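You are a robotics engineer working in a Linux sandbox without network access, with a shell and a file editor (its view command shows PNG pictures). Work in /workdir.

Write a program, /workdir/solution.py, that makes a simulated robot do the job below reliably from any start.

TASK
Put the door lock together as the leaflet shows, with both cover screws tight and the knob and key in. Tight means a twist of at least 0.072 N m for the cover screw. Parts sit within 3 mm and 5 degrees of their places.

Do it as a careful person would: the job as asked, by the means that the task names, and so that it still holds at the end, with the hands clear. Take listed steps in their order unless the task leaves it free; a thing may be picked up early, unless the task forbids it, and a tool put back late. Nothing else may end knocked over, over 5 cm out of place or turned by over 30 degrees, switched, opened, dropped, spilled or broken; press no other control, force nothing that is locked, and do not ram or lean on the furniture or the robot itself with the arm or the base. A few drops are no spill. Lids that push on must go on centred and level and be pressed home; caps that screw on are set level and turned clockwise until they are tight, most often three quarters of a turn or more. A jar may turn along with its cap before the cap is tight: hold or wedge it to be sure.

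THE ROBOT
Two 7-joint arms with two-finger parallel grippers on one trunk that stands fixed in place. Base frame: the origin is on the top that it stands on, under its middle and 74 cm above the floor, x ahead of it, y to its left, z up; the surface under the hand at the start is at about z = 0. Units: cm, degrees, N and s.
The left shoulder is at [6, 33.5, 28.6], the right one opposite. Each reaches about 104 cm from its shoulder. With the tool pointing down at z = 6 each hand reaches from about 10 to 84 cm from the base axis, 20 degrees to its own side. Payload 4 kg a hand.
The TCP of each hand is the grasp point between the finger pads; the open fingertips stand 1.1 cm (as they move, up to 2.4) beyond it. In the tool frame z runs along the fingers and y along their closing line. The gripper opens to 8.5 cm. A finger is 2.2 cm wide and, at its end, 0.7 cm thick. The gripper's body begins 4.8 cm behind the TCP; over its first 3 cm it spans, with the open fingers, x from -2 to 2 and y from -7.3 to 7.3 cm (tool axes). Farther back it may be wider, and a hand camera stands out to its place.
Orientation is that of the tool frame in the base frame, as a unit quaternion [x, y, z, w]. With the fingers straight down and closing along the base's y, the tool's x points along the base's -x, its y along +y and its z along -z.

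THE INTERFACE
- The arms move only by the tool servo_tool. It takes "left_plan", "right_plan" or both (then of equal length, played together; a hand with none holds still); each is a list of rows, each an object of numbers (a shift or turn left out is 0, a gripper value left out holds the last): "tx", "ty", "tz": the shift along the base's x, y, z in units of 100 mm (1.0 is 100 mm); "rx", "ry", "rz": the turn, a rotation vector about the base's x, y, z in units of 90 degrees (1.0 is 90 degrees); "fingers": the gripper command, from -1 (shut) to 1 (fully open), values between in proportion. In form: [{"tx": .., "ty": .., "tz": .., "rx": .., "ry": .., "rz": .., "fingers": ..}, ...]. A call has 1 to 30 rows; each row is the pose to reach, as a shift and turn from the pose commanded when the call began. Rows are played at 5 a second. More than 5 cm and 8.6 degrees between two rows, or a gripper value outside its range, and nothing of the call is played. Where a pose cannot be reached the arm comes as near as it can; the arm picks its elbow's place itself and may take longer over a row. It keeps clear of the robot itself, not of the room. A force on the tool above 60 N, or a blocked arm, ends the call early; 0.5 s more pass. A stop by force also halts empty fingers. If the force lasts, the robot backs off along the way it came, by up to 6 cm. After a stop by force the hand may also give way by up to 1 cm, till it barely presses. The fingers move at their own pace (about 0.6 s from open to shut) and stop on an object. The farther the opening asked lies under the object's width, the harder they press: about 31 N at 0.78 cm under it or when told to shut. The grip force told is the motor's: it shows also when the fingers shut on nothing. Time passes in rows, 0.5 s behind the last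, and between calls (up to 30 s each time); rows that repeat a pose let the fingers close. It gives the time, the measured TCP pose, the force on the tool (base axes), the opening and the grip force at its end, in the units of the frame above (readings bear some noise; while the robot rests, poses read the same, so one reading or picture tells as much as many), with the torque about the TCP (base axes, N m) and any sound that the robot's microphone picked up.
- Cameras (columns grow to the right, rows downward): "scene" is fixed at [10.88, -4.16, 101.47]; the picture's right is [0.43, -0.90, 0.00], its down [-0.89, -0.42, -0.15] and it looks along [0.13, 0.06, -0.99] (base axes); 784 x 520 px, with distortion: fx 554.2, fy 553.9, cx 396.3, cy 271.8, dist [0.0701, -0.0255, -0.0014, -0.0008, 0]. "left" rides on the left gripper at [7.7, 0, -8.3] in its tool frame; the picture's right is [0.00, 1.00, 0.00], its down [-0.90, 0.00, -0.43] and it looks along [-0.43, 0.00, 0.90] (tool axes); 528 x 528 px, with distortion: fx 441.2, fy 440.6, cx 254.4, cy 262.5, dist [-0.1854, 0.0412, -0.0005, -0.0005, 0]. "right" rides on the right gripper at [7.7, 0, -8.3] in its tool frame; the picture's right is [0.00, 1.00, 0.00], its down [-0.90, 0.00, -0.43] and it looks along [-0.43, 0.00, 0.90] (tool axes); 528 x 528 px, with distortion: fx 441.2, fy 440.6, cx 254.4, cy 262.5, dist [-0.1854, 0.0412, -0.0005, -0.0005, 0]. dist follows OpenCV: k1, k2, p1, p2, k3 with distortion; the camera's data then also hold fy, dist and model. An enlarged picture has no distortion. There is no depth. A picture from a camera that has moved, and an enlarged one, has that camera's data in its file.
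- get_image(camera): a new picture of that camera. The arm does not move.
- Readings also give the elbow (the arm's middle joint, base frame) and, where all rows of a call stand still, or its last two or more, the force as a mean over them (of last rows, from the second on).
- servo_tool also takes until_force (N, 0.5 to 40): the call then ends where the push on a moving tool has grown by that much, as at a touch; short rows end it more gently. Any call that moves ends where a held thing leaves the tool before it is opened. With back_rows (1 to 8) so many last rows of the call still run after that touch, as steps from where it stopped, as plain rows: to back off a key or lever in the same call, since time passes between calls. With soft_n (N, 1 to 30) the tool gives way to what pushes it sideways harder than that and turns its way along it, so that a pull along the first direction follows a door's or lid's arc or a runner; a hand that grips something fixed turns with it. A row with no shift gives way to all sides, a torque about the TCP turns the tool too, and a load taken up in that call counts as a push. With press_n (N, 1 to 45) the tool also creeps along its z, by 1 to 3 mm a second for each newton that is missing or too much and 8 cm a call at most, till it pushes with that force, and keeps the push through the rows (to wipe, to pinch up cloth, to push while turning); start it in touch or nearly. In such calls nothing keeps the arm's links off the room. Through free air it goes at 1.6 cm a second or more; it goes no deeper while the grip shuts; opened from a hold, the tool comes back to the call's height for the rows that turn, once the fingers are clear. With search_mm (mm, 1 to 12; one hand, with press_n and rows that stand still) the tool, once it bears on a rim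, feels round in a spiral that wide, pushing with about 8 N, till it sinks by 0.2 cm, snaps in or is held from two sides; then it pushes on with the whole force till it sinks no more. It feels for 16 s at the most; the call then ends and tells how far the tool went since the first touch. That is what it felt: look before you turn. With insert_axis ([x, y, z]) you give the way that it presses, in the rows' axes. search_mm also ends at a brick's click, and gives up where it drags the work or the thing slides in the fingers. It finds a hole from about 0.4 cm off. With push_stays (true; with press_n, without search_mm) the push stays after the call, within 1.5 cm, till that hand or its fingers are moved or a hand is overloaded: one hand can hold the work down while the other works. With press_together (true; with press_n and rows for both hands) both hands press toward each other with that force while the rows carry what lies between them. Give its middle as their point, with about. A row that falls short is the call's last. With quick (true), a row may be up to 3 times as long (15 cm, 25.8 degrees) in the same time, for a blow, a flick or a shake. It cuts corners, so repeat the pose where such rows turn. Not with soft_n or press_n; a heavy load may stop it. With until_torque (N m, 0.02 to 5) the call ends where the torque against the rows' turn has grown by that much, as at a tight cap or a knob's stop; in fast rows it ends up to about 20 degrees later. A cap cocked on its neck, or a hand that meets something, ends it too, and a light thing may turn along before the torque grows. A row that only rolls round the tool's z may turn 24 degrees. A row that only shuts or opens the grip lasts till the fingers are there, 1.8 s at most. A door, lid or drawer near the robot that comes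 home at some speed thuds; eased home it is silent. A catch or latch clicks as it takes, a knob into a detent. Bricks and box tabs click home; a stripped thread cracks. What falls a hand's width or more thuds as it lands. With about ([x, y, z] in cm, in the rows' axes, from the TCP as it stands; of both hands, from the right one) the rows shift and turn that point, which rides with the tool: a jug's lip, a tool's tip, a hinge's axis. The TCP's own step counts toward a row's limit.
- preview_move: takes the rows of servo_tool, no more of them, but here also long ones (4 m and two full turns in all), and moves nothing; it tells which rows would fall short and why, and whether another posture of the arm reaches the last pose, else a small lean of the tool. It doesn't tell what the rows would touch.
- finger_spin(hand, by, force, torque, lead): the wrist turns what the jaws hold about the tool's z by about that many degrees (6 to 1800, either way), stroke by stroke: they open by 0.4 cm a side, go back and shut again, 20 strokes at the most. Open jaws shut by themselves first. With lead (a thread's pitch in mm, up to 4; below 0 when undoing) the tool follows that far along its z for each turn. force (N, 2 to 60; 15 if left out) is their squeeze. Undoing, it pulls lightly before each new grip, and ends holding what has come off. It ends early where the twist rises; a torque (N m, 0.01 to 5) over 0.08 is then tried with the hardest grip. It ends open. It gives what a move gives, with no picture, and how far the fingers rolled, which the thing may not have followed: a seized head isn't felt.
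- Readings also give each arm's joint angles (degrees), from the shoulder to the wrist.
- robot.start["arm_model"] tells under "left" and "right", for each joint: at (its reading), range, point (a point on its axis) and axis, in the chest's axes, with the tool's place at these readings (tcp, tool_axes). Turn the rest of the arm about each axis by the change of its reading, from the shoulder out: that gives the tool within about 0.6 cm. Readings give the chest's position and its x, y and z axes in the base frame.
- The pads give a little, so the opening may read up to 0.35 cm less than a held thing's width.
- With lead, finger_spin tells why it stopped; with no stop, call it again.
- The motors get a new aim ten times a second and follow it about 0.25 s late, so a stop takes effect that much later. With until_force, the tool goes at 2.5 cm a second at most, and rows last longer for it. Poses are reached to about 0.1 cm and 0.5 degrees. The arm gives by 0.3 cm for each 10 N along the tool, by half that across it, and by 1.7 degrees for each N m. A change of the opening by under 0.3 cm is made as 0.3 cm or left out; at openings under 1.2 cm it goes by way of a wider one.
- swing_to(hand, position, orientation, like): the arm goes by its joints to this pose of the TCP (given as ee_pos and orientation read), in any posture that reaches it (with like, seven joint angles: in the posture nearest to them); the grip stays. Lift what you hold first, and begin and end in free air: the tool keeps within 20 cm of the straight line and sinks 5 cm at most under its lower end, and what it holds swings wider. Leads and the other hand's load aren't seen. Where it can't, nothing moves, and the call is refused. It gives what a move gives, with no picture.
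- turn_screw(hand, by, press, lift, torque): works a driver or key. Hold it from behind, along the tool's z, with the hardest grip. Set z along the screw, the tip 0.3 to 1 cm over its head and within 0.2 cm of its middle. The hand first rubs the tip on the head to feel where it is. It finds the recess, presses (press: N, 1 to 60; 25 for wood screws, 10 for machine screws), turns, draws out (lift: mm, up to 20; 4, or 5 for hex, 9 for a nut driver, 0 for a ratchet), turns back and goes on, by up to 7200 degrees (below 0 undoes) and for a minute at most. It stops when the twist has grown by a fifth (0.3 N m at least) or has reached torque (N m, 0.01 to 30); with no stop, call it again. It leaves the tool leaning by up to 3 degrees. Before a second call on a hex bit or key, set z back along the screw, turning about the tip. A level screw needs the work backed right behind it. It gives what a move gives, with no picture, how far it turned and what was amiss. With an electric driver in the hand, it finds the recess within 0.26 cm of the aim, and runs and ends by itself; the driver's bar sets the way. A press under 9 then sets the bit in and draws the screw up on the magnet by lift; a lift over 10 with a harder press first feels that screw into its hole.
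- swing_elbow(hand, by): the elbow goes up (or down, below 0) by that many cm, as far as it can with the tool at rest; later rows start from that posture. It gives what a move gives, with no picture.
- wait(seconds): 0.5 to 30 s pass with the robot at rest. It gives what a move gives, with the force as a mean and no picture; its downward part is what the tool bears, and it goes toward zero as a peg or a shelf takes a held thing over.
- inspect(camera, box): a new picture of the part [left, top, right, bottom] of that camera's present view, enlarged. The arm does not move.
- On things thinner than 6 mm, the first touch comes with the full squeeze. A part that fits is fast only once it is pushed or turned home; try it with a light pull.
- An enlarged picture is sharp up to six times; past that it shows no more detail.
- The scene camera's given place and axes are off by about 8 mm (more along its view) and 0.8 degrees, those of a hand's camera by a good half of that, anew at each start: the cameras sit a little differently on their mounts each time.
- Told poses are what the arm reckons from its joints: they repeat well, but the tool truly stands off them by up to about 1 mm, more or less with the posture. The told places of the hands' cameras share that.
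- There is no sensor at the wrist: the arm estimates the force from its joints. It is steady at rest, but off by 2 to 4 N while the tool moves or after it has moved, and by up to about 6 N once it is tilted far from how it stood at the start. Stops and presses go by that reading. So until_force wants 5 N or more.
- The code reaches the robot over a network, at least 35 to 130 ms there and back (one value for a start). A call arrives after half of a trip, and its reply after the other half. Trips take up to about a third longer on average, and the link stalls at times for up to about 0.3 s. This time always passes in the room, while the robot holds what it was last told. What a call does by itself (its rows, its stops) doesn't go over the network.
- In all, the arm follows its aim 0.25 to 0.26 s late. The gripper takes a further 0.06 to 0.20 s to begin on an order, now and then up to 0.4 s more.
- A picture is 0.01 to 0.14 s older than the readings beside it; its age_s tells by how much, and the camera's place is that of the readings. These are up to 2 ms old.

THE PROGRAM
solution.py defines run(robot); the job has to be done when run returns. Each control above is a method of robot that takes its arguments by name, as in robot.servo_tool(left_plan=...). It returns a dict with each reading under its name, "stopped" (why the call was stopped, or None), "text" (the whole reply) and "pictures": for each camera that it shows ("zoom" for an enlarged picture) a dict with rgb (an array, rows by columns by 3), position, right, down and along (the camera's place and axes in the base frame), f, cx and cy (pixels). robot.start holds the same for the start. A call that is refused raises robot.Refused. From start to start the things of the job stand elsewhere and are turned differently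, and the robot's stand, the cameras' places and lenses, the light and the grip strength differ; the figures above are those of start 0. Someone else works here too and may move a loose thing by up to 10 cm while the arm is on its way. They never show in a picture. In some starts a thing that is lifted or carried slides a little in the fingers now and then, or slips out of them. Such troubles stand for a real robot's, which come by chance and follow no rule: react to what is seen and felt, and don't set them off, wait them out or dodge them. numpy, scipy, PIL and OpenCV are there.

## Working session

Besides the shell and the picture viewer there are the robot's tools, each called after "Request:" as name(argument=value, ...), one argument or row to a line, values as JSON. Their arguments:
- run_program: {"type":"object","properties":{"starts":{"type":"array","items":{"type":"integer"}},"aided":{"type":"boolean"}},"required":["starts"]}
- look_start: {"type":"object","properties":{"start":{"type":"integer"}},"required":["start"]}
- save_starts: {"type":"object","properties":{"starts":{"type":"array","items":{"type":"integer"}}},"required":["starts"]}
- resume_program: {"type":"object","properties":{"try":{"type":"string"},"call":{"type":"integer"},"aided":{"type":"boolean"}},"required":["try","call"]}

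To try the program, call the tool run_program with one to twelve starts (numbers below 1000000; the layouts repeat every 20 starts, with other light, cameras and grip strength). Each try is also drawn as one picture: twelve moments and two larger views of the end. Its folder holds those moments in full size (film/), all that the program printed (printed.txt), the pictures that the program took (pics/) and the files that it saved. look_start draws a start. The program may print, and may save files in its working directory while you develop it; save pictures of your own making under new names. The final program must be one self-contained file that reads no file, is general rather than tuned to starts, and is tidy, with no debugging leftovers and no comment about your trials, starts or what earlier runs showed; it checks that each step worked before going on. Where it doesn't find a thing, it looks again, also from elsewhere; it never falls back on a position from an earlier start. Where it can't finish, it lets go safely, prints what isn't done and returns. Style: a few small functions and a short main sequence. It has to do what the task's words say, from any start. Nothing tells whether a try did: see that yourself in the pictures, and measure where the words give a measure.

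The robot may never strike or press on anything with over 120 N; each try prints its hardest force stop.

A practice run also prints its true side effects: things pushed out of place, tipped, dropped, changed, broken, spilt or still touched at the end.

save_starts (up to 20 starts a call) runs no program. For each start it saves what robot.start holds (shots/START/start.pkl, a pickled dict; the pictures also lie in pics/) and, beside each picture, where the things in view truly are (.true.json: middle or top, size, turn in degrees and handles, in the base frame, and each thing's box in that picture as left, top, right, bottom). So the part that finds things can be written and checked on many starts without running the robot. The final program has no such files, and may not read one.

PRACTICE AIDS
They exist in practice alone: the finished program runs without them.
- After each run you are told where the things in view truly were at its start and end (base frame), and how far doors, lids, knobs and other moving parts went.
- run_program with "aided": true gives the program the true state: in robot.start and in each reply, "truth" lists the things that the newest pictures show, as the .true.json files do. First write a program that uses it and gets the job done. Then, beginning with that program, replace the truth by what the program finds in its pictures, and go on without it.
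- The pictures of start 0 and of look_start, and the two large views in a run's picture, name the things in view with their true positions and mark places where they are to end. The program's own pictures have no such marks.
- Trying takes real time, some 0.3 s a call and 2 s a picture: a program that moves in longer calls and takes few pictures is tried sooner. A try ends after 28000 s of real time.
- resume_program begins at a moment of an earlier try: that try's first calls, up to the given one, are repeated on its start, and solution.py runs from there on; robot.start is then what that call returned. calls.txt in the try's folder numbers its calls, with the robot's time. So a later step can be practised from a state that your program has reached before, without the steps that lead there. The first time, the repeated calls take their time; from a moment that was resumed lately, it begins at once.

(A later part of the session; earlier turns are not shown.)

```bash
cd /workdir; ls; ls dev; wc -l dev/[a-y]_*.py; cat build.sh; cat dev/a_geom.py dev/b_vision.py
```

```text
__pycache__
build.sh
dev
mont.py
pics
pk.py
rect.py
resume.txt
runs
shots
sm.py
solution.py
start0
tmp
vf.py
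a_geom.py
b_vision.py
c_shapes.py
cal1.py
cal2.py
d_arm.py
debug.py
devlib.py
dimfit.py
dims.py
e_parts.py
ed.py
exp1.py
exp10.py
exp11.py
exp12.py
exp2.py
exp3.py
exp4.py
exp5.py
exp6.py
exp7.py
exp8.py
exp9.py
f_bench.py
fb.py
fit1.py
fit2.py
fit3.py
fit4.py
g_finding.py
h_handling.py
i_moves.py
j_steps.py
k1.py
lib0.py
ov1.py
t1.py
t10.py
t11.py
t12.py
t13.py
t14.py
t15.py
t16.py
t17.py
t18.py
t19.py
t2.py
t20.py
t3.py
t4.py
t5.py
t6.py
t7.py
t8.py
t9.py
  193 dev/a_geom.py
  211 dev/b_vision.py
  176 dev/c_shapes.py
  185 dev/d_arm.py
  105 dev/e_parts.py
   83 dev/f_bench.py
  136 dev/g_finding.py
   70 dev/h_handling.py
  112 dev/i_moves.py
  111 dev/j_steps.py
 1382 total
#!/bin/bash
# ./build.sh [files in dev to append]  (default: the final sequence)
cd /workdir/dev
if [ $# -eq 0 ]; then cat [a-y]_*.py z_main.py > ../solution.py; else cat [a-y]_*.py "$@" > ../solution.py; fi
python3 -m py_compile ../solution.py && wc -l ../solution.py
import contextlib
import functools
import itertools

import cv2
import numpy as np
from scipy.optimize import least_squares
from scipy.spatial import ConvexHull
from scipy.spatial.transform import Rotation


# ---------------------------------------------------------------- poses (4 x 4, cm and degrees)

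def pose(at=(0, 0, 0), yaw=0.0, pitch=0.0, roll=0.0):
    angles = np.radians([yaw, pitch, roll])
    (cy, cp, cr), (sy, sp, sr) = np.cos(angles), np.sin(angles)
    return np.array([[cy * cp, cy * sp * sr - sy * cr, cy * sp * cr + sy * sr, at[0]],
                     [sy * cp, sy * sp * sr + cy * cr, sy * sp * cr - cy * sr, at[1]],
                     [-sp, cp * sr, cp * cr, at[2]], [0, 0, 0, 1]])


def shift(x=0.0, y=0.0, z=0.0):
    out = np.eye(4)
    out[:3, 3] = x, y, z
    return out


def motion(six):
    """The pose made of a shift and a rotation vector."""
    out = shift(*six[:3])
    out[:3, :3] = cv2.Rodrigues(np.radians(np.asarray(six[3:6], float)))[0]
    return out


def as_six(frame):
    return np.r_[frame[:3, 3], Rotation.from_matrix(frame[:3, :3]).as_rotvec(degrees=True)]


def inv(frame):
    return np.linalg.inv(frame)


def carry(frame, points):
    return np.asarray(points, float) @ frame[:3, :3].T + frame[:3, 3]


def heading(vector):
    return np.degrees(np.arctan2(vector[1], vector[0]))


def raised(frame, height):
    return shift(z=height) @ frame


def tilt_of(frame):
    return np.degrees(np.arccos(np.clip(frame[2, 2], -1, 1)))


def wrap(angle, period=360.0):
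    return (angle + period / 2) % period - period / 2


def norm(vector):
    return np.linalg.norm(vector, axis=-1)


# ---------------------------------------------------------------- shapes

def rectangle(x0, x1, y0, y1):
    return [(x0, y0), (x1, y0), (x1, y1), (x0, y1)]


def circle(x, y, radius, sides=24):
    turn = np.linspace(0, 2 * np.pi, sides, endpoint=False)
    return np.c_[x + radius * np.cos(turn), y + radius * np.sin(turn)]


def level(corners, z):
    return np.c_[np.asarray(corners, float), np.full(len(corners), z)]


class Shape:
    """A rigid thing: the sharp edges and round bodies that a camera sees, and the convex solids that it fills."""

    def __init__(self, spacing):
        self.spacing = spacing
        self.lines, self.tubes = np.zeros((0, 6)), np.zeros((0, 7))
        self.balls, self.solids, self.skin = [], [], np.zeros((0, 3))

    @property
    def middle(self):
        return (self.skin.min(axis=0) + self.skin.max(axis=0)) / 2

    @property
    def radius(self):
        return norm(self.skin - self.middle).max()

    def count(self, length):
        return max(1, round(length / self.spacing))

    def along(self, start, end):
        """Rows of a point and the direction, spread evenly from start to end."""
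        start, way = np.array(start, float), np.subtract(end, start)
        n = self.count(norm(way))
        return np.c_[start + np.outer((np.arange(n) + 0.5) / n, way), np.tile(way / norm(way), (n, 1))]

    def line(self, start, end):
        self.lines = np.r_[self.lines, self.along(start, end)]

    def path(self, corners, z):
        for start, end in itertools.pairwise(level(corners, z)):
            self.line(start, end)

    def loop(self, corners, z):
        self.path([*corners, corners[0]], z)

    def ring(self, x, y, radius, z):
        self.loop(circle(x, y, radius / np.cos(np.pi / 24)), z)

    def solid(self, corners):
        hull = ConvexHull(corners)
        self.solids.append((np.unique(hull.equations.round(6), axis=0), hull.min_bound, hull.max_bound))
        pairs = {tuple(sorted(pair)) for face in hull.simplices for pair in itertools.combinations(face, 2)}
        points = np.concatenate([self.skin] + [np.linspace(a, b, 2 + int(norm(b - a) / max(self.spacing, 0.5)))
                                               for a, b in hull.points[list(pairs)]])
        self.skin = points[np.unique((points / max(self.spacing, 0.3)).round(), axis=0, return_index=True)[1]]

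    def slab(self, corners, z0, z1):
        self.solid(np.r_[level(corners, z0), level(corners, z1)])

    def prism(self, corners, z0, z1, solid=True):
        self.loop(corners, z0)
        self.loop(corners, z1)
        for x, y in corners:
            self.line((x, y, z0), (x, y, z1))
        if solid:
            self.slab(corners, z0, z1)

    def tube(self, start, end, radius):
        rows = self.along(start, end)
        self.tubes = np.r_[self.tubes, np.c_[rows, np.full(len(rows), radius)]]

    def post(self, x, y, radius, z0, z1, rims=()):
        self.tube((x, y, z0), (x, y, z1), radius)
        self.slab(circle(x, y, radius, 10), z0, z1)
        for z in rims:
            self.ring(x, y, radius, z)

    def ball(self, centre, radii):
        self.balls.append((np.array(centre, float), np.array(radii, float)))
        rings = [level(circle(0, 0, np.cos(up), 10), np.sin(up)) for up in np.radians([-75, -35, 0, 35, 75])]
        self.solid(centre + np.concatenate(rings) * radii)

    def all_edges(self, eye):
        """Points and directions of the sharp edges and of the round bodies' outlines from an eye, hidden or not."""
        rows = [self.lines]
        centre, axis, radius = self.tubes[:, :3], self.tubes[:, 3:6], self.tubes[:, 6:]
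        side = np.cross(axis, eye - centre)
        far = np.maximum(norm(side)[:, None], radius)
        for sign in (-1, 1):
            out = radius / far * np.cross(side, axis) + sign * np.sqrt(1 - (radius / far) ** 2) * side
            rows.append(np.c_[centre + radius / far * out, axis])
        for centre, radii in self.balls:
            toward = (eye - centre) / radii
            first = np.cross(toward, (0.6, 0.8, 0.0))
            axes = np.array([first, np.cross(toward, first)])
            axes *= np.sqrt(1 - norm(toward) ** -2) / norm(axes)[:, None]
            rim = circle(0, 0, 1, 100)
            rows.append(np.c_[centre + radii * (toward / (toward @ toward) + rim @ axes),
                              (rim[:, ::-1] * (-1, 1)) @ axes * radii / radii.max()])
        rows = np.concatenate(rows)
        return rows[:, :3], rows[:, 3:]

    def solids_near(self, points, margin):
        low, high = points.min(axis=0, initial=1e6) - margin, points.max(axis=0, initial=-1e6) + margin
        return [planes for planes, start, end in self.solids if (start < high).all() and (end > low).all()]

    def hides(self, points, eye, margin=-0.015):
        """Which of the points lie behind one of the solids."""
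        hidden = np.zeros(len(points), bool)
        for planes in self.solids_near(np.r_[points, [eye]], margin):
            outside = points @ planes[:, :3].T + planes[:, 3] - margin
            rate = (eye - points) @ planes[:, :3].T
            cut = -outside / np.where(np.abs(rate) < 1e-9, 1e-9, rate)
            enter = np.where(rate < -1e-9, cut, 0).max(axis=1)
            leave = np.where(rate >= -1e-9, cut, 1).min(axis=1)
            hidden |= np.maximum(enter, 0) < np.minimum(leave, 1)
        return hidden

    def distance(self, points, limit):
        """How near the points come to the solids, told up to the limit."""
        return min([limit] + [(points @ planes[:, :3].T + planes[:, 3]).max(axis=1).min()
                              for planes in self.solids_near(points, limit)])


# ---------------------------------------------------------------- seeing

class View:
    """One picture, with its camera and the things known to stand in the way."""

    def __init__(self, picture, mount=np.eye(4), screens=()):
        self.picture, self.mount, self.screens = picture, mount, list(screens)
        self.told = np.eye(4)
        self.told[:3] = np.c_[picture["right"], picture["down"], picture["along"], picture["position"]]
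        self.focal = np.array([picture["f"], picture.get("fy", picture["f"])])
        self.centre = np.array([picture["cx"], picture["cy"]])
        self.lens = picture.get("dist")
        self.rgb = picture["rgb"]
        self.size = np.array(self.rgb.shape[1::-1])
        smooth = cv2.GaussianBlur(self.rgb.astype(np.float32), (0, 0), 0.9)
        self.slopes = [cv2.Sobel(smooth, cv2.CV_32F, *d, ksize=3, scale=1 / 8) for d in ((1, 0), (0, 1))]
        self.noise = float(np.median(norm(self.slopes[0])))
        self.by_direction = None

    @property
    def camera(self):
        return self.told @ self.mount

    def pixels(self, points, frame=np.eye(4)):
        return self.project(carry(inv(self.camera) @ frame, points))

    def project(self, points):
        flat = points[..., :2] / np.maximum(points[..., 2:], 0.1)
        if self.lens is not None:
            k1, k2, p1, p2, _ = self.lens
            x, y = flat[..., 0], flat[..., 1]
            r2 = np.minimum(x * x + y * y, 1.2)
            grow = 1 + k1 * r2 + k2 * r2 * r2
            flat = np.stack([x * grow + 2 * p1 * x * y + p2 * (r2 + 2 * x * x),
                             y * grow + 2 * p2 * x * y + p1 * (r2 + 2 * y * y)], axis=-1)
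        return flat * self.focal + self.centre

    def scale(self, point):
        """Pixels to a cm at this point."""
        return self.focal[0] / max(carry(inv(self.camera), point)[2], 1.0)

    def shows(self, pixels, border=3):
        return ((pixels > border) & (pixels < self.size - 1 - border)).all(axis=-1)

    def unscreened(self, points, shape):
        """The numbers of those points (base frame) of a shape that no other thing hides."""
        keep, eye = np.arange(len(points)), self.camera[:3, 3]
        for screen, place, margin in self.screens:
            if screen is not shape:
                keep = keep[~screen.hides(carry(inv(place), points[keep]), carry(inv(place), eye), margin)]
        return keep

    def edges(self, shape, frame, whole=False):
        """The shape's visible edge points (own frame), their pixels, their normals and their numbers."""
        eye = carry(inv(frame), self.camera[:3, 3])
        points, tangents = shape.all_edges(eye)
        at = self.pixels(points, frame)
        along = self.pixels(points + 0.01 * tangents, frame) - at
        keep = np.flatnonzero((whole | self.shows(at)) & (norm(along) > 0.003 * self.scale(frame[:3, 3])))
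        keep = keep[~shape.hides(points[keep], eye)]
        if not whole:
            keep = keep[self.unscreened(carry(frame, points[keep]), shape)]
        along = along[keep] / norm(along[keep])[:, None]
        return points[keep], at[keep], np.c_[-along[:, 1], along[:, 0]], keep

    def strength(self, slope):
        slope = np.maximum(slope - 1.5 * self.noise, 0)
        return slope / (slope + 4.0)

    def nearest_edges(self, at, normals, reach):
        """For each pixel the offset along its normal to the best edge within reach, and that edge's strength."""
        if not len(at):
            return np.zeros(0), np.zeros(0)
        offsets = np.arange(-np.ceil(reach) - 1, np.ceil(reach) + 1.1, 0.5)
        grid = (at[:, None] + offsets[:, None] * normals[:, None]).astype(np.float32)
        gx, gy = (cv2.remap(g, grid, None, cv2.INTER_CUBIC) for g in self.slopes)
        nx, ny = normals[:, 0, None, None], normals[:, 1, None, None]
        across, along = norm(gx * nx + gy * ny), norm(gy * nx - gx * ny)
        left, middle, right = across[:, :-2], across[:, 1:-1], across[:, 2:]
        worth = self.strength(middle - 1.5 * along[:, 1:-1]) * (middle >= left) * (middle > right)
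        best = (worth * np.exp(-1.5 * (offsets[1:-1] / reach) ** 2)).argmax(axis=1)
        left, middle, right, worth = (a[np.arange(len(at)), best] for a in (left, middle, right, worth))
        fine = np.clip(0.25 * (right - left) / np.maximum(2 * middle - left - right, 1e-6), -0.25, 0.25)
        return offsets[1 + best] + fine, worth

    def direction_maps(self):
        """Edge strength in each of twelve directions."""
        if self.by_direction is None:
            gx, gy = self.slopes
            xx, xy, yy = (gx * gx).sum(2), (gx * gy).sum(2), (gy * gy).sum(2)
            double = np.arctan2(2 * xy, xx - yy)
            strength = self.strength(np.sqrt(np.hypot(xx - yy, 2 * xy)))
            self.by_direction = [strength * np.exp(4 * (np.cos(double - k * np.pi / 6) - 1)).astype(np.float32)
                                 for k in range(12)]
        return self.by_direction


def balance(normals):
    """Weights for edge points that keep the most common direction from outvoting the others."""
    double = (normals @ (1, 1j)) ** 2
    weights = np.exp(3 * np.outer(double, double[::len(double) // 60 + 1].conj()).real).sum(axis=1) ** -0.6
    return weights / weights.sum()


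def level_grid(middle, cells, cell):
    steps = cell * np.arange(-cells, cells + 1)
    return np.stack(np.broadcast_arrays(middle[0] + steps[:, None], middle[1] + steps, middle[2]), axis=-1)


def edge_scores(shape, view, frames, cells, cell):
    """How well the picture's edges fit the shape at each of the frames, for each level shift."""
    middle, eye = carry(frames[0], shape.middle), view.camera[:3, 3]
    outlines = [view.edges(shape, frame, whole=cells * cell > 3) for frame in frames]
    scores = np.zeros((len(frames), 2 * cells + 1, 2 * cells + 1), np.float32)
    if min(len(points) for points, *_ in outlines) < 8:
        return scores
    middle[2], patterns = np.median(carry(frames[0], outlines[0][0])[:, 2]), []
    for frame, (points, _, normals, _) in zip(frames, outlines):
        some = np.linspace(0, len(points) - 1, min(len(points), 120)).astype(int)
        rays = carry(frame, points[some]) - eye
        flat = (eye - middle + rays * (middle[2] - eye[2]) / rays[:, 2:])[:, :2]
        patterns.append(((flat / cell).round().astype(int), normals[some]))
    rim = max(np.abs(spots).max() for spots, _ in patterns)
    grid = view.pixels(level_grid(middle, cells + rim, cell)).astype(np.float32)
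    spread = np.ones((2 * round(0.6 * cell * view.scale(middle)) + 1,) * 2, np.uint8)
    maps = np.array([cv2.remap(cv2.dilate(m, spread), grid, None, cv2.INTER_LINEAR) for m in view.direction_maps()])
    maps -= 0.8 * maps.mean(axis=0)
    for score, (spots, normals) in zip(scores, patterns):
        ways = (heading(normals.T) / 15).round().astype(int) % 12
        for (i, j), way, weight in zip(spots + rim, ways, np.float32(balance(normals))):
            score += weight * maps[way, i:i + len(score), j:j + len(score)]
    return scores


def colour_scores(shape, view, frames, cells, cell):
    """How well a small steel shape stands out from the ground at each of the frames, for each level shift."""
    middle, eye, rim = carry(frames[0], shape.middle), view.camera[:3, 3], int((shape.radius + 0.6) / cell)
    pixels, patch = view.pixels(level_grid(middle, cells + rim, cell)), level_grid(middle, rim, cell)
    sharp = cv2.blur(view.rgb, (max(1, round(cell * view.scale(middle))) | 1,) * 2)
    rgb = cv2.remap(sharp, pixels.astype(np.float32), None, cv2.INTER_LINEAR, borderMode=cv2.BORDER_REPLICATE)
    light = rgb.mean(axis=2, keepdims=True) + 15
    tint = np.uint8(np.dstack([rgb / light * 100, 8 * np.log(light)]).clip(0, 255))
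    odd = norm(np.float32(tint) - cv2.medianBlur(tint, round(2 / cell) | 1)) ** 2
    grey = np.clip((60 - (np.float32(tint[..., 0]) - tint[..., 2])) / 25, 0, 1)
    odd, scores = grey * odd / (odd + 60), []
    for frame in frames:
        inside, close, around = (shape.hides(carry(inv(frame), patch.reshape(-1, 3)), carry(inv(frame), eye), margin)
                                 .reshape(patch.shape[:2]) for margin in (-0.03, 0.1, 0.5))
        ring = around & ~close
        scores.append(cv2.filter2D(odd, -1, np.float32(inside / inside.sum() - 1.3 * ring / ring.sum())))
    return (np.array(scores) * view.shows(pixels))[:, rim:-rim, rim:-rim]


def search(shape, view, start, radius, turns, cell, count=1, scoring=edge_scores):
    """The best places of a shape when it is shifted level from start and turned about its middle: (score, pose)."""
    middle, cells = carry(start, shape.middle), int(np.ceil(radius / cell))
    frames = [pose(middle, turn) @ shift(*-middle) @ start for turn in turns]
    scores, found, gap = scoring(shape, view, frames, cells, cell), [], round(1 / cell)
    for _ in range(count):
        k, i, j = np.unravel_index(scores.argmax(), scores.shape)
        found.append((scores[k, i, j], shift(cell * (i - cells), cell * (j - cells)) @ frames[k]))
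        scores[:, max(0, i - gap):i + gap + 1, max(0, j - gap):j + gap + 1] = -1
    return found


def refine(shape, view, frame, doubt, reach=0.2, pivot=None):
    """Moves a shape onto the edges in the picture; doubt is the spread to expect of its shift and turn about the
    pivot. Returns the pose and the share of the visible edges that it meets."""
    pivot = shift(*carry(frame, shape.middle)) if pivot is None else pivot
    from_pivot, values, doubt = inv(pivot) @ frame, np.zeros(6), np.array(doubt, float)
    scale = view.scale(pivot[:3, 3])
    for span in np.maximum(np.geomspace(reach, 0.03, 9) * scale, 1.5):
        frame, *nudged = (pivot @ motion(values + nudge) @ from_pivot for nudge in 1e-3 * np.eye(7, 6, -1))
        points, at, normals, _ = view.edges(shape, frame)
        if len(points) < 12:
            return frame, 0.0
        offsets, worth = view.nearest_edges(at, normals, span)
        rates = 1e3 * np.array([((view.pixels(points, other) - at) * normals).sum(axis=1) for other in nudged])
        weights = balance(normals)
        pull = rates * 60 * weights * worth / (1 + (offsets / (0.35 * span)) ** 2) ** 2 / (0.33 * span) ** 2
        values += np.linalg.solve(pull @ rates.T + np.diag(doubt ** -2), pull @ offsets - values / doubt ** 2)
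    met = (worth > 0.2) & (np.abs(offsets) < max(0.04 * scale, 1.0))
    return pivot @ motion(values) @ from_pivot, weights[met].sum() * min(1, len(points) / max(25, 0.12 * len(shape.lines)))


def best_fit(fits):
    return max(fits, key=lambda fit: fit[1])


def locate(shape, view, starts, radius, turns, doubt):
    """Searches around each of the starts and refines what it finds: the best pose and its share."""
    cell = min(0.1, shape.radius / 25)
    found = [search(shape, view, start, radius, turns, cell)[0][1] for start in starts]
    return best_fit(refine(shape, view, frame, doubt, max(2 * cell, 0.1)) for frame in found)


def rock(shape, view, fit, doubt):
    """Tries to better a poor fit with the shape tipped each way, and nearer to or farther from the camera."""
    for size in (1.0, 0.5):
        frame, share = fit
        if not 0.25 < share < 0.75:
            break
        middle = carry(frame, shape.middle)
        ray = (middle - view.camera[:3, 3]) / norm(middle - view.camera[:3, 3])
        starts = [shift(*(middle + size * depth * ray)) @ motion([0, 0, 0, *(size * tip @ frame[:3, :2].T)])
                  @ shift(*-middle) @ frame
                  for depth, tip in itertools.product((-0.8, 0, 0.8), 12 * np.r_[np.eye(2), -np.eye(2), [(0, 0)]])]
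        fit = best_fit([fit, locate(shape, view, starts, 0.8, [0], doubt)])
    return fit
```

```bash
cd /workdir; cat dev/c_shapes.py dev/d_arm.py
```

```text
# ---------------------------------------------------------------- the lock (z up; the bolts come out toward +y)

FLOOR, RIM, PIN_TOP, PLATE = 0.4, 2.3, 2.9, 0.25
PIVOT, CORNER_PIN, HUB, KEYHOLE = (-2.4, 0.0), (4.2, -6.2), (2.4, -2.7), (0.3, 1.8)
SCREW_HOLES = [(0.0, 4.5), (-3.0, -5.8)]
BOARD_TOP = 1.0
DRIVER_HOME = shift(13, -25, 0.6)


def case_shape():
    shape = Shape(0.25)
    wall = [(-5.5, -7.5), (5.5, -7.5), (5.5, 7.5), (3.38, 7.5), (3.38, 7.21), (5.21, 7.21), (5.21, -7.21),
            (-5.21, -7.21), (-5.21, 7.21), (-3.78, 7.21), (-3.78, 7.5), (-5.5, 7.5)]
    shape.loop(wall, RIM)
    shape.path(wall[3:11], FLOOR)
    for x, y in wall:
        shape.line((x, y, FLOOR), (x, y, RIM))
    shape.prism(rectangle(-1.03, 1.43, 7.21, 7.5), FLOOR, RIM)
    for sides in [(-5.5, -5.21, -7.5, 7.5), (5.21, 5.5, -7.5, 7.5), (-5.5, 5.5, -7.5, -7.21),
                  (-5.5, -3.78, 7.21, 7.5), (3.38, 5.5, 7.21, 7.5)]:
        shape.slab(rectangle(*sides), 0, RIM)
    shape.slab(rectangle(-5.5, 5.5, -7.5, 7.5), 0, FLOOR)
    shape.ring(*HUB, 0.76, FLOOR)
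    shape.ring(*KEYHOLE, 0.38, FLOOR)
    for hole in SCREW_HOLES:
        shape.post(*hole, 0.59, FLOOR, RIM, rims=[RIM])
        shape.ring(*hole, 0.265, RIM)
    for pin in (PIVOT, CORNER_PIN):
        shape.post(*pin, 0.25, FLOOR, PIN_TOP - 0.1)
        shape.ring(*pin, 0.155, PIN_TOP)
    for x in (1.42, 2.87):
        shape.prism(rectangle(x, x + 0.51, 2.95, 3.7), FLOOR, 1.65)
    return shape


def bolt_shape():
    shape = Shape(0.15)
    shape.prism(rectangle(-0.99, 0.99, -0.99, 6.3), 0, 0.3)
    shape.prism(rectangle(-1.29, 1.29, 6.3, 9.2), 0, 1.68)
    shape.ring(0, 0, 0.325, 0.3)
    shape.post(0, 3, 0.2, 0.3, 1.5, rims=[1.5])
    return shape


def lever_shape():
    shape = Shape(0.12)
    side = [(0.35, -0.9), (0.78, -0.5), (1.1, 1.4), (1.1, 3.75), (0.65, 4.2)]
    outline = side + [(-x, y) for x, y in side[::-1]]
    shape.loop(outline, 0)
    shape.loop(outline, 0.3)
    shape.slab(outline, 0, 0.3)
    shape.ring(0, 0, 0.3, 0.3)
    shape.loop(rectangle(-0.5, 0.5, 2.4, 3.6), 0.3)
    return shape


def follower_shape():
    shape = Shape(0.08)
    shape.post(0, 0, 0.7, 0, 0.35, rims=[0])
    shape.post(0, 0, 0.9, 0.35, 2.15, rims=[0.35, 2.15])
    shape.post(0, 0, 0.7, 2.15, 2.45, rims=[2.15, 2.45])
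    shape.loop(rectangle(-0.435, 0.435, -0.435, 0.435), 2.45)
    for x in (-1.16, 0.66):
        shape.prism(rectangle(x, x + 0.5, -0.94, -0.31), 0.35, 1.05)
    return shape


def latch_shape():
    shape = Shape(0.15)
    shape.prism(rectangle(-1.88, 1.88, -2.38, 2.38), 0, 0.97, solid=False)
    shape.prism(rectangle(-1.33, 1.33, -1.82, 1.82), 0, 0.97, solid=False)
    for sides in [(-1.88, -1.33, -2.38, 2.38), (1.33, 1.88, -2.38, 2.38),
                  (-1.88, 1.88, -2.38, -1.82), (-1.88, 1.88, 1.82, 2.38)]:
        shape.slab(rectangle(*sides), 0, 0.97)
    shape.tube((0, 2.38, 0.55), (0, 5.6, 0.55), 0.3)
    shape.slab(rectangle(-0.2, 0.2, 2.38, 5.7), 0.35, 0.75)
    shape.slab(rectangle(-0.5, 0.5, 5.7, 8.2), 0.05, 1.05)
    shape.prism([(-0.85, 8.2), (0.85, 8.2), (0.85, 9.53), (-0.66, 11.04), (-0.85, 11.04)], 0, 1.72)
    return shape


def cover_shape():
    shape = Shape(0.2)
    shape.prism(rectangle(-5.5, 5.5, -7.5, 7.5), 0, PLATE)
    for hole in (*SCREW_HOLES, PIVOT, CORNER_PIN):
        shape.ring(*hole, 0.3, PLATE)
    shape.post(*HUB, 1.29, PLATE, 1.37, rims=[PLATE, 1.37])
    shape.ring(*HUB, 0.73, 1.37)
    x, y = KEYHOLE
    shape.loop([*np.roll(circle(x, y, 0.345), 9, axis=0)[:19], (x - 1.18, y + 0.21), (x - 1.18, y - 0.21)], PLATE)
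    return shape


def screw_shape():
    shape = Shape(0.06)
    shape.ring(0, 0, 0.165, 0)
    shape.post(0, 0, 0.22, 0.08, 1.8)
    shape.post(0, 0, 0.44, 1.8, 2.13, rims=[1.8])
    shape.ring(0, 0, 0.36, 2.2)
    shape.slab(circle(0, 0, 0.36, 10), 2.13, 2.2)
    return shape


def knob_shape():
    shape = Shape(0.12)
    shape.prism(rectangle(-0.4, 0.4, -0.4, 0.4), 0, 3.26)
    shape.post(0, 0, 1.1, 3.26, 3.6, rims=[3.26])
    shape.slab(circle(0, 0, 0.8, 10), 3.6, 4.4)
    shape.ball((0, 0, 6), (2.4, 2.4, 1.7))
    return shape


def spindle_shape():
    """The end of the knob's square spindle, as far as the hand that holds the knob sees it."""
    shape, corners = Shape(0.04), rectangle(-0.4, 0.4, -0.4, 0.4)
    shape.loop(corners, 0)
    for x, y in corners:
        shape.line((x, y, 0), (x, y, 1))
    shape.slab(corners, 0, 1.5)
    return shape


def key_shape():
    shape = Shape(0.1)
    shape.post(0, 0, 0.3, 0, 4.9, rims=[0])
    shape.post(0, 0, 0.46, 2.5, 2.8, rims=[2.5, 2.8])
    bow = [(x, 0, z) for x, z in circle(0, 6.05, 1.05)]
    for start, end in itertools.pairwise(bow + bow[:1]):
        shape.tube(start, end, 0.21)
        shape.solid(np.r_[np.add(start, 0.18 * np.eye(3)), np.subtract(end, 0.18 * np.eye(3))])
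    return shape


def driver_shape():
    """The electric driver, with the tip of its bit at the origin."""
    shape = Shape(0.2)
    corners = rectangle(-1.42, 1.42, -1.42, 1.42)
    for corner, following in itertools.pairwise(corners + corners[:1]):
        shape.tube((*corner, 11.85), (*corner, 21.32), 0.68)
        for z in (11.85, 21.32):
            shape.tube((*corner, z), (*following, z), 0.68)
    waist = rectangle(-2.07, 2.07, -1.42, 1.42) + rectangle(-1.42, 1.42, -2.07, 2.07)
    shape.solid(np.r_[level(corners, 11.25), level(waist, 11.85), level(waist, 21.32), level(corners, 21.98)])
    shape.loop(rectangle(-0.52, 0.52, -0.125, 0.125), 22)
    shape.loop(rectangle(-0.125, 0.125, -0.52, 0.52), 22)
    shape.post(0, 0, 1.4, 8.6, 11.2)
    shape.loop(rectangle(-3.05, 2.1, -0.39, 0.39), 9.8)
    shape.slab(rectangle(-3.05, 2.1, -0.39, 0.39), 9.8, 10.6)
    shape.post(0, 0, 0.3, 0.6, 8.6, rims=[0.6])
    shape.slab(circle(0, 0, 0.1, 4), 0, 0.6)
    return shape


def board_shape():
    """The table and the board around the case, with its chocks, rests and holders, spare screwdriver and leaflet."""
    shape = Shape(1.5)
    blocks = [(-13.5, 18.5, -42, 42, 0), (-6.75, -5.55, -4, 4, 1), (5.55, 6.75, -4, 4, 1), (-3, 3, -8.75, -7.55, 1),
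              (-0.7, 1.1, 7.55, 8.75, 1), (11.5, 15.5, -6.5, -2.5, 3.5), (11.85, 15.06, 2.5, 5.5, 2.7),
              (9.5, 16.5, -30.25, -19.75, 7), (3.9, 6.1, -19.1, -16.9, 1.26), (3.9, 6.1, -14.6, -12.4, 1.26),
              (-11, -1, -26.5, -12.5, 1.2), (6.05, 6.75, 18.55, 19.25, 0.7), (-11.5, 0, -36.7, -33.3, 3.2),
              (0, 10.2, -35.4, -34.6, 1.6), (-40, 40, -60, 60, -1)]
    blocks += [(x - 0.6, x + 0.6, 29.9, 35.5, 0.8) for x in (-8, -1.8, 4.4)]
    for *sides, top in blocks:
        shape.slab(rectangle(*sides), -3, top)
    shape.solid(np.r_[level(rectangle(19.7, 40, -21, 21), -1), level(rectangle(38, 40, -21, 21), 26)])
    return shape


def stand_shape():
    """The robot's camera post and the feet of its arms."""
    shape = Shape(1.5)
    for x, y in ((0, 0), (6, 33.5), (6, -33.5)):
        shape.slab(circle(x, y, 5.5, 10), 0, 30)
    return shape


# ---------------------------------------------------------------- the arms

DOWN = pose(pitch=180)
FULL_OPENING = 8.5
UPPER_ARM, FOREARM, WRIST = 42.1, 31.4, 31.0
EASY_ANGLES = np.array([0, 35, 0, 80, 0, 60, 0])
EASY_SPANS = np.array([150, 50, 150, 61, 115, 52, 155])


def fingertip(opening):
    """How far the fingertips stand beyond the TCP."""
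    return np.sqrt(32.5 - (opening / 2 - 0.6) ** 2) - 3.28


@functools.cache
def gripper_shape(opening, with_wrist=True):
    shape, tip = Shape(0.5), fingertip(opening)
    for side in (-1, 1):
        inner = side * opening / 2
        shape.slab(rectangle(-1.1, 1.1, inner, inner + side * 0.7), tip - 3.75, tip)
        shape.slab(rectangle(-1.1, 1.1, inner + side * 0.7, inner + side * 1.3), tip - 3.75, tip - 0.6)
        shape.solid(np.r_[level(rectangle(-1.4, 1.4, inner, inner + side * 1.6), tip - 3.6),
                          level(rectangle(-2, 2, inner, inner + side * 3.1), tip - 5.5),
                          level(rectangle(-2, 2, side * 2, side * 7.3), -7.8)])
    shape.spacing = 1.5
    shape.slab(rectangle(-2, 2, -4.3, 4.3), -9, -4.8)
    if with_wrist:
        shape.slab(rectangle(-5.2, 10, -2, 2), -11, -7.5)
        shape.slab(rectangle(0, 7.5, -4.5, 4.5), -16, -13)
        shape.slab(circle(0, 0, 4.4, 10), -WRIST, -7.8)
        shape.solid(np.r_[level(circle(0, 0, 5, 10), 8 - WRIST), level(circle(0, 0, 10, 10), -WRIST),
                          level(circle(0, 0, 6, 10), -8 - WRIST)])
    return shape


def yaw_and_lean(tool):
    """An orientation as a turn about the vertical from DOWN and a lean (rotation vector) on top of that."""
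    _, _, z, w = Rotation.from_matrix((tool @ DOWN)[:3, :3]).as_quat()
    yaw = np.degrees(2 * np.arctan2(z, w))
    return yaw, as_six(pose(yaw=-yaw) @ tool @ DOWN)[3:]


class Dropped(Exception):
    """The thing in a hand has left it."""


class Hand:
    """One arm with its gripper and camera."""

    def __init__(self, robot, side):
        self.robot, self.side, self.reading = robot, side, robot.start
        arm = robot.start["arm_model"][side]
        self.shoulder = np.add(robot.start["chest position"], arm["point"][1])
        self.sign = 1 if side == "left" else -1
        self.lens = View(robot.start["pictures"][side])
        self.told_mount = inv(self.pose) @ self.lens.told
        self.mount, self.load, self.case_pose = np.eye(4), None, None

    def read(self, name):
        return np.array(self.reading[f"{self.side}_{name}"], float)

    @property
    def pose(self):
        out = shift(*self.read("ee_pos"))
        out[:3, :3] = Rotation.from_quat(self.read("orientation")).as_matrix()
        return out

    @property
    def opening(self):
        return float(self.read("grip_width"))

    @property
    def eye(self):
        """The camera's pose in the tool frame."""
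        return self.told_mount @ self.mount

    def holds(self, part):
        return self.opening > max(0.12, part.width - 0.6)

    def posture(self, tool):
        """The joint angles for a pose of the tool, with the elbow straight up."""
        span = carry(tool, (0, 0, -WRIST)) - self.shoulder
        reach, sign = norm(span), self.sign
        bend = np.arccos(np.clip((reach ** 2 - UPPER_ARM ** 2 - FOREARM ** 2) / (2 * UPPER_ARM * FOREARM), -1, 1))
        lean = np.arccos(span[2] / reach) - np.arctan2(FOREARM * np.sin(bend), UPPER_ARM + FOREARM * np.cos(bend))
        lean, bend = np.degrees([lean, bend])
        wrist = pose(yaw=heading(span), pitch=lean + bend).T @ tool
        return np.array([-sign * heading(span), lean, 0, bend, sign * heading(wrist[:, 2]), tilt_of(wrist),
                         -sign * heading(wrist[2])])

    def strain(self, poses):
        """How far the joints go from their easy angles at these poses; past 1 they are close to their limits."""
        return max((np.abs(self.posture(tool) - EASY_ANGLES) / EASY_SPANS).max() for tool in poses)

    def way(self, start, end, step=3.0):
        """Poses a row apart from start to end, in an arc around the shoulder, turning the way that the wrist can."""
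        ends = []
        for tool in (start, end):
            out, (yaw, lean) = tool[:3, 3] - self.shoulder, yaw_and_lean(tool)
            ends.append(np.r_[norm(out[:2]), heading(out), out[2], yaw, lean])
        change = ends[1] - ends[0]
        change[3] = wrap(change[3])
        turns = [change[3]] if abs(change[3]) < 10 else [change[3], change[3] - 360 * np.sign(change[3])]
        ways = []
        for change[3] in turns:
            length = norm([change[0], np.radians(change[1]) * max(ends[0][0], ends[1][0]), change[2]])
            count = int(max(length / step, norm(change[3:]) / min(2.5 * step, 7.5))) + 1
            ways.append([shift(*self.shoulder) @ pose(yaw=bearing) @ pose((radius, 0, z), yaw - bearing)
                         @ motion([0, 0, 0, *lean]) @ DOWN
                         for radius, bearing, z, yaw, *lean in np.linspace(ends[0], ends[0] + change, count + 1)[1:]])
        return min(ways, key=lambda poses: self.strain(poses) + 0.001 * len(poses))

    def rows(self, poses, base, opening=None):
        rows = []
        for tool in poses:
            values = np.r_[(tool - base)[:3, 3] / 10, as_six(tool @ inv(base))[3:] / 90]
            rows.append(dict(zip(("tx", "ty", "tz", "rx", "ry", "rz"), values.tolist())))
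            if opening is not None:
                rows[-1]["fingers"] = float(np.clip(2 * opening / FULL_OPENING - 1, -1, 1))
        return {f"{self.side}_plan": rows}

    def play(self, poses, opening=None, **options):
        """Runs through the poses and tells whether nothing stopped the arm."""
        base = self.pose
        for first in range(0, len(poses), 22):
            batch = poses[first:first + 22]
            self.reading = self.robot.servo_tool(**self.rows(batch, base, opening), **options)
            if self.load and not self.holds(self.load):
                raise Dropped
            if self.reading["stopped"]:
                return False
            base = batch[-1]
        return True

    def move(self, target, step=3.0, opening=None, **options):
        return self.play(self.way(self.pose, target, step), opening, **options)

    def swing(self, target):
        """Goes to a pose high above the table by the joints, if they can, which also brings the elbow upright."""
        with contextlib.suppress(self.robot.Refused):
            self.reading = self.robot.swing_to(hand=self.side, position=target[:3, 3].tolist(),
                                               orientation=Rotation.from_matrix(target[:3, :3]).as_quat().tolist(),
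                                               like=self.posture(target).tolist())

    def is_at(self, target):
        off = as_six(inv(target) @ self.pose)
        return norm(off[:3]) < 0.5 and norm(off[3:]) < 3

    def creep(self, targets, force=6.0):
        """Goes slowly through the targets and tells whether it got there without meeting anything."""
        legs = itertools.pairwise([self.pose, *targets])
        return self.play([tool for start, end in legs for tool in self.way(start, end, 0.25)], until_force=force)

    def feel_in(self, force=7.0):
        """Feels around for the hole under the load and presses the load in till it sinks no more."""
        down = (0.0, 0.0, -1.0)
        self.play([self.pose] * 3, press_n=force, search_mm=3, insert_axis=list(down))

    def set_opening(self, opening):
        self.play([self.pose], opening)

    def run_driver(self):
        """Runs the driver in the hand on the screw under its tip and tells whether it ended with the screw tight."""
        self.reading = self.robot.turn_screw(hand=self.side, by=3600, press=10, lift=4, torque=0.12)
        return "twist has grown" in (self.reading["stopped"] or "")

    def aiming_at(self, point, distance, yaw, pitch=0.0):
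        """The tool's pose that has the point in the middle of the camera's view."""
        turned = pose(yaw=yaw, pitch=pitch) @ DOWN
        return shift(*(point - carry(turned @ self.eye, (0, 0, distance)))) @ turned

    def picture(self, points=None, margin=0.0):
        """A picture from the hand's camera, enlarged around the points (base frame) if there are any."""
        if points is None:
            return self.robot.get_image(camera=self.side)["pictures"][self.side]
        in_camera = carry(inv(self.pose @ self.eye), points)
        pixels = np.clip(self.lens.project(in_camera), 0, self.lens.size)
        low, high = pixels.min(axis=0), pixels.max(axis=0)
        rim = margin * self.lens.focal[0] / max(in_camera[:, 2].mean(), 5)
        half = np.clip((high - low).max() / 2 + rim, 44, self.lens.size.min() / 2)
        middle = np.clip((low + high) / 2, half, self.lens.size - half)
        box = np.r_[middle - half, middle + half].round().astype(int).tolist()
        return self.robot.inspect(camera=self.side, box=box)["pictures"]["zoom"]
```

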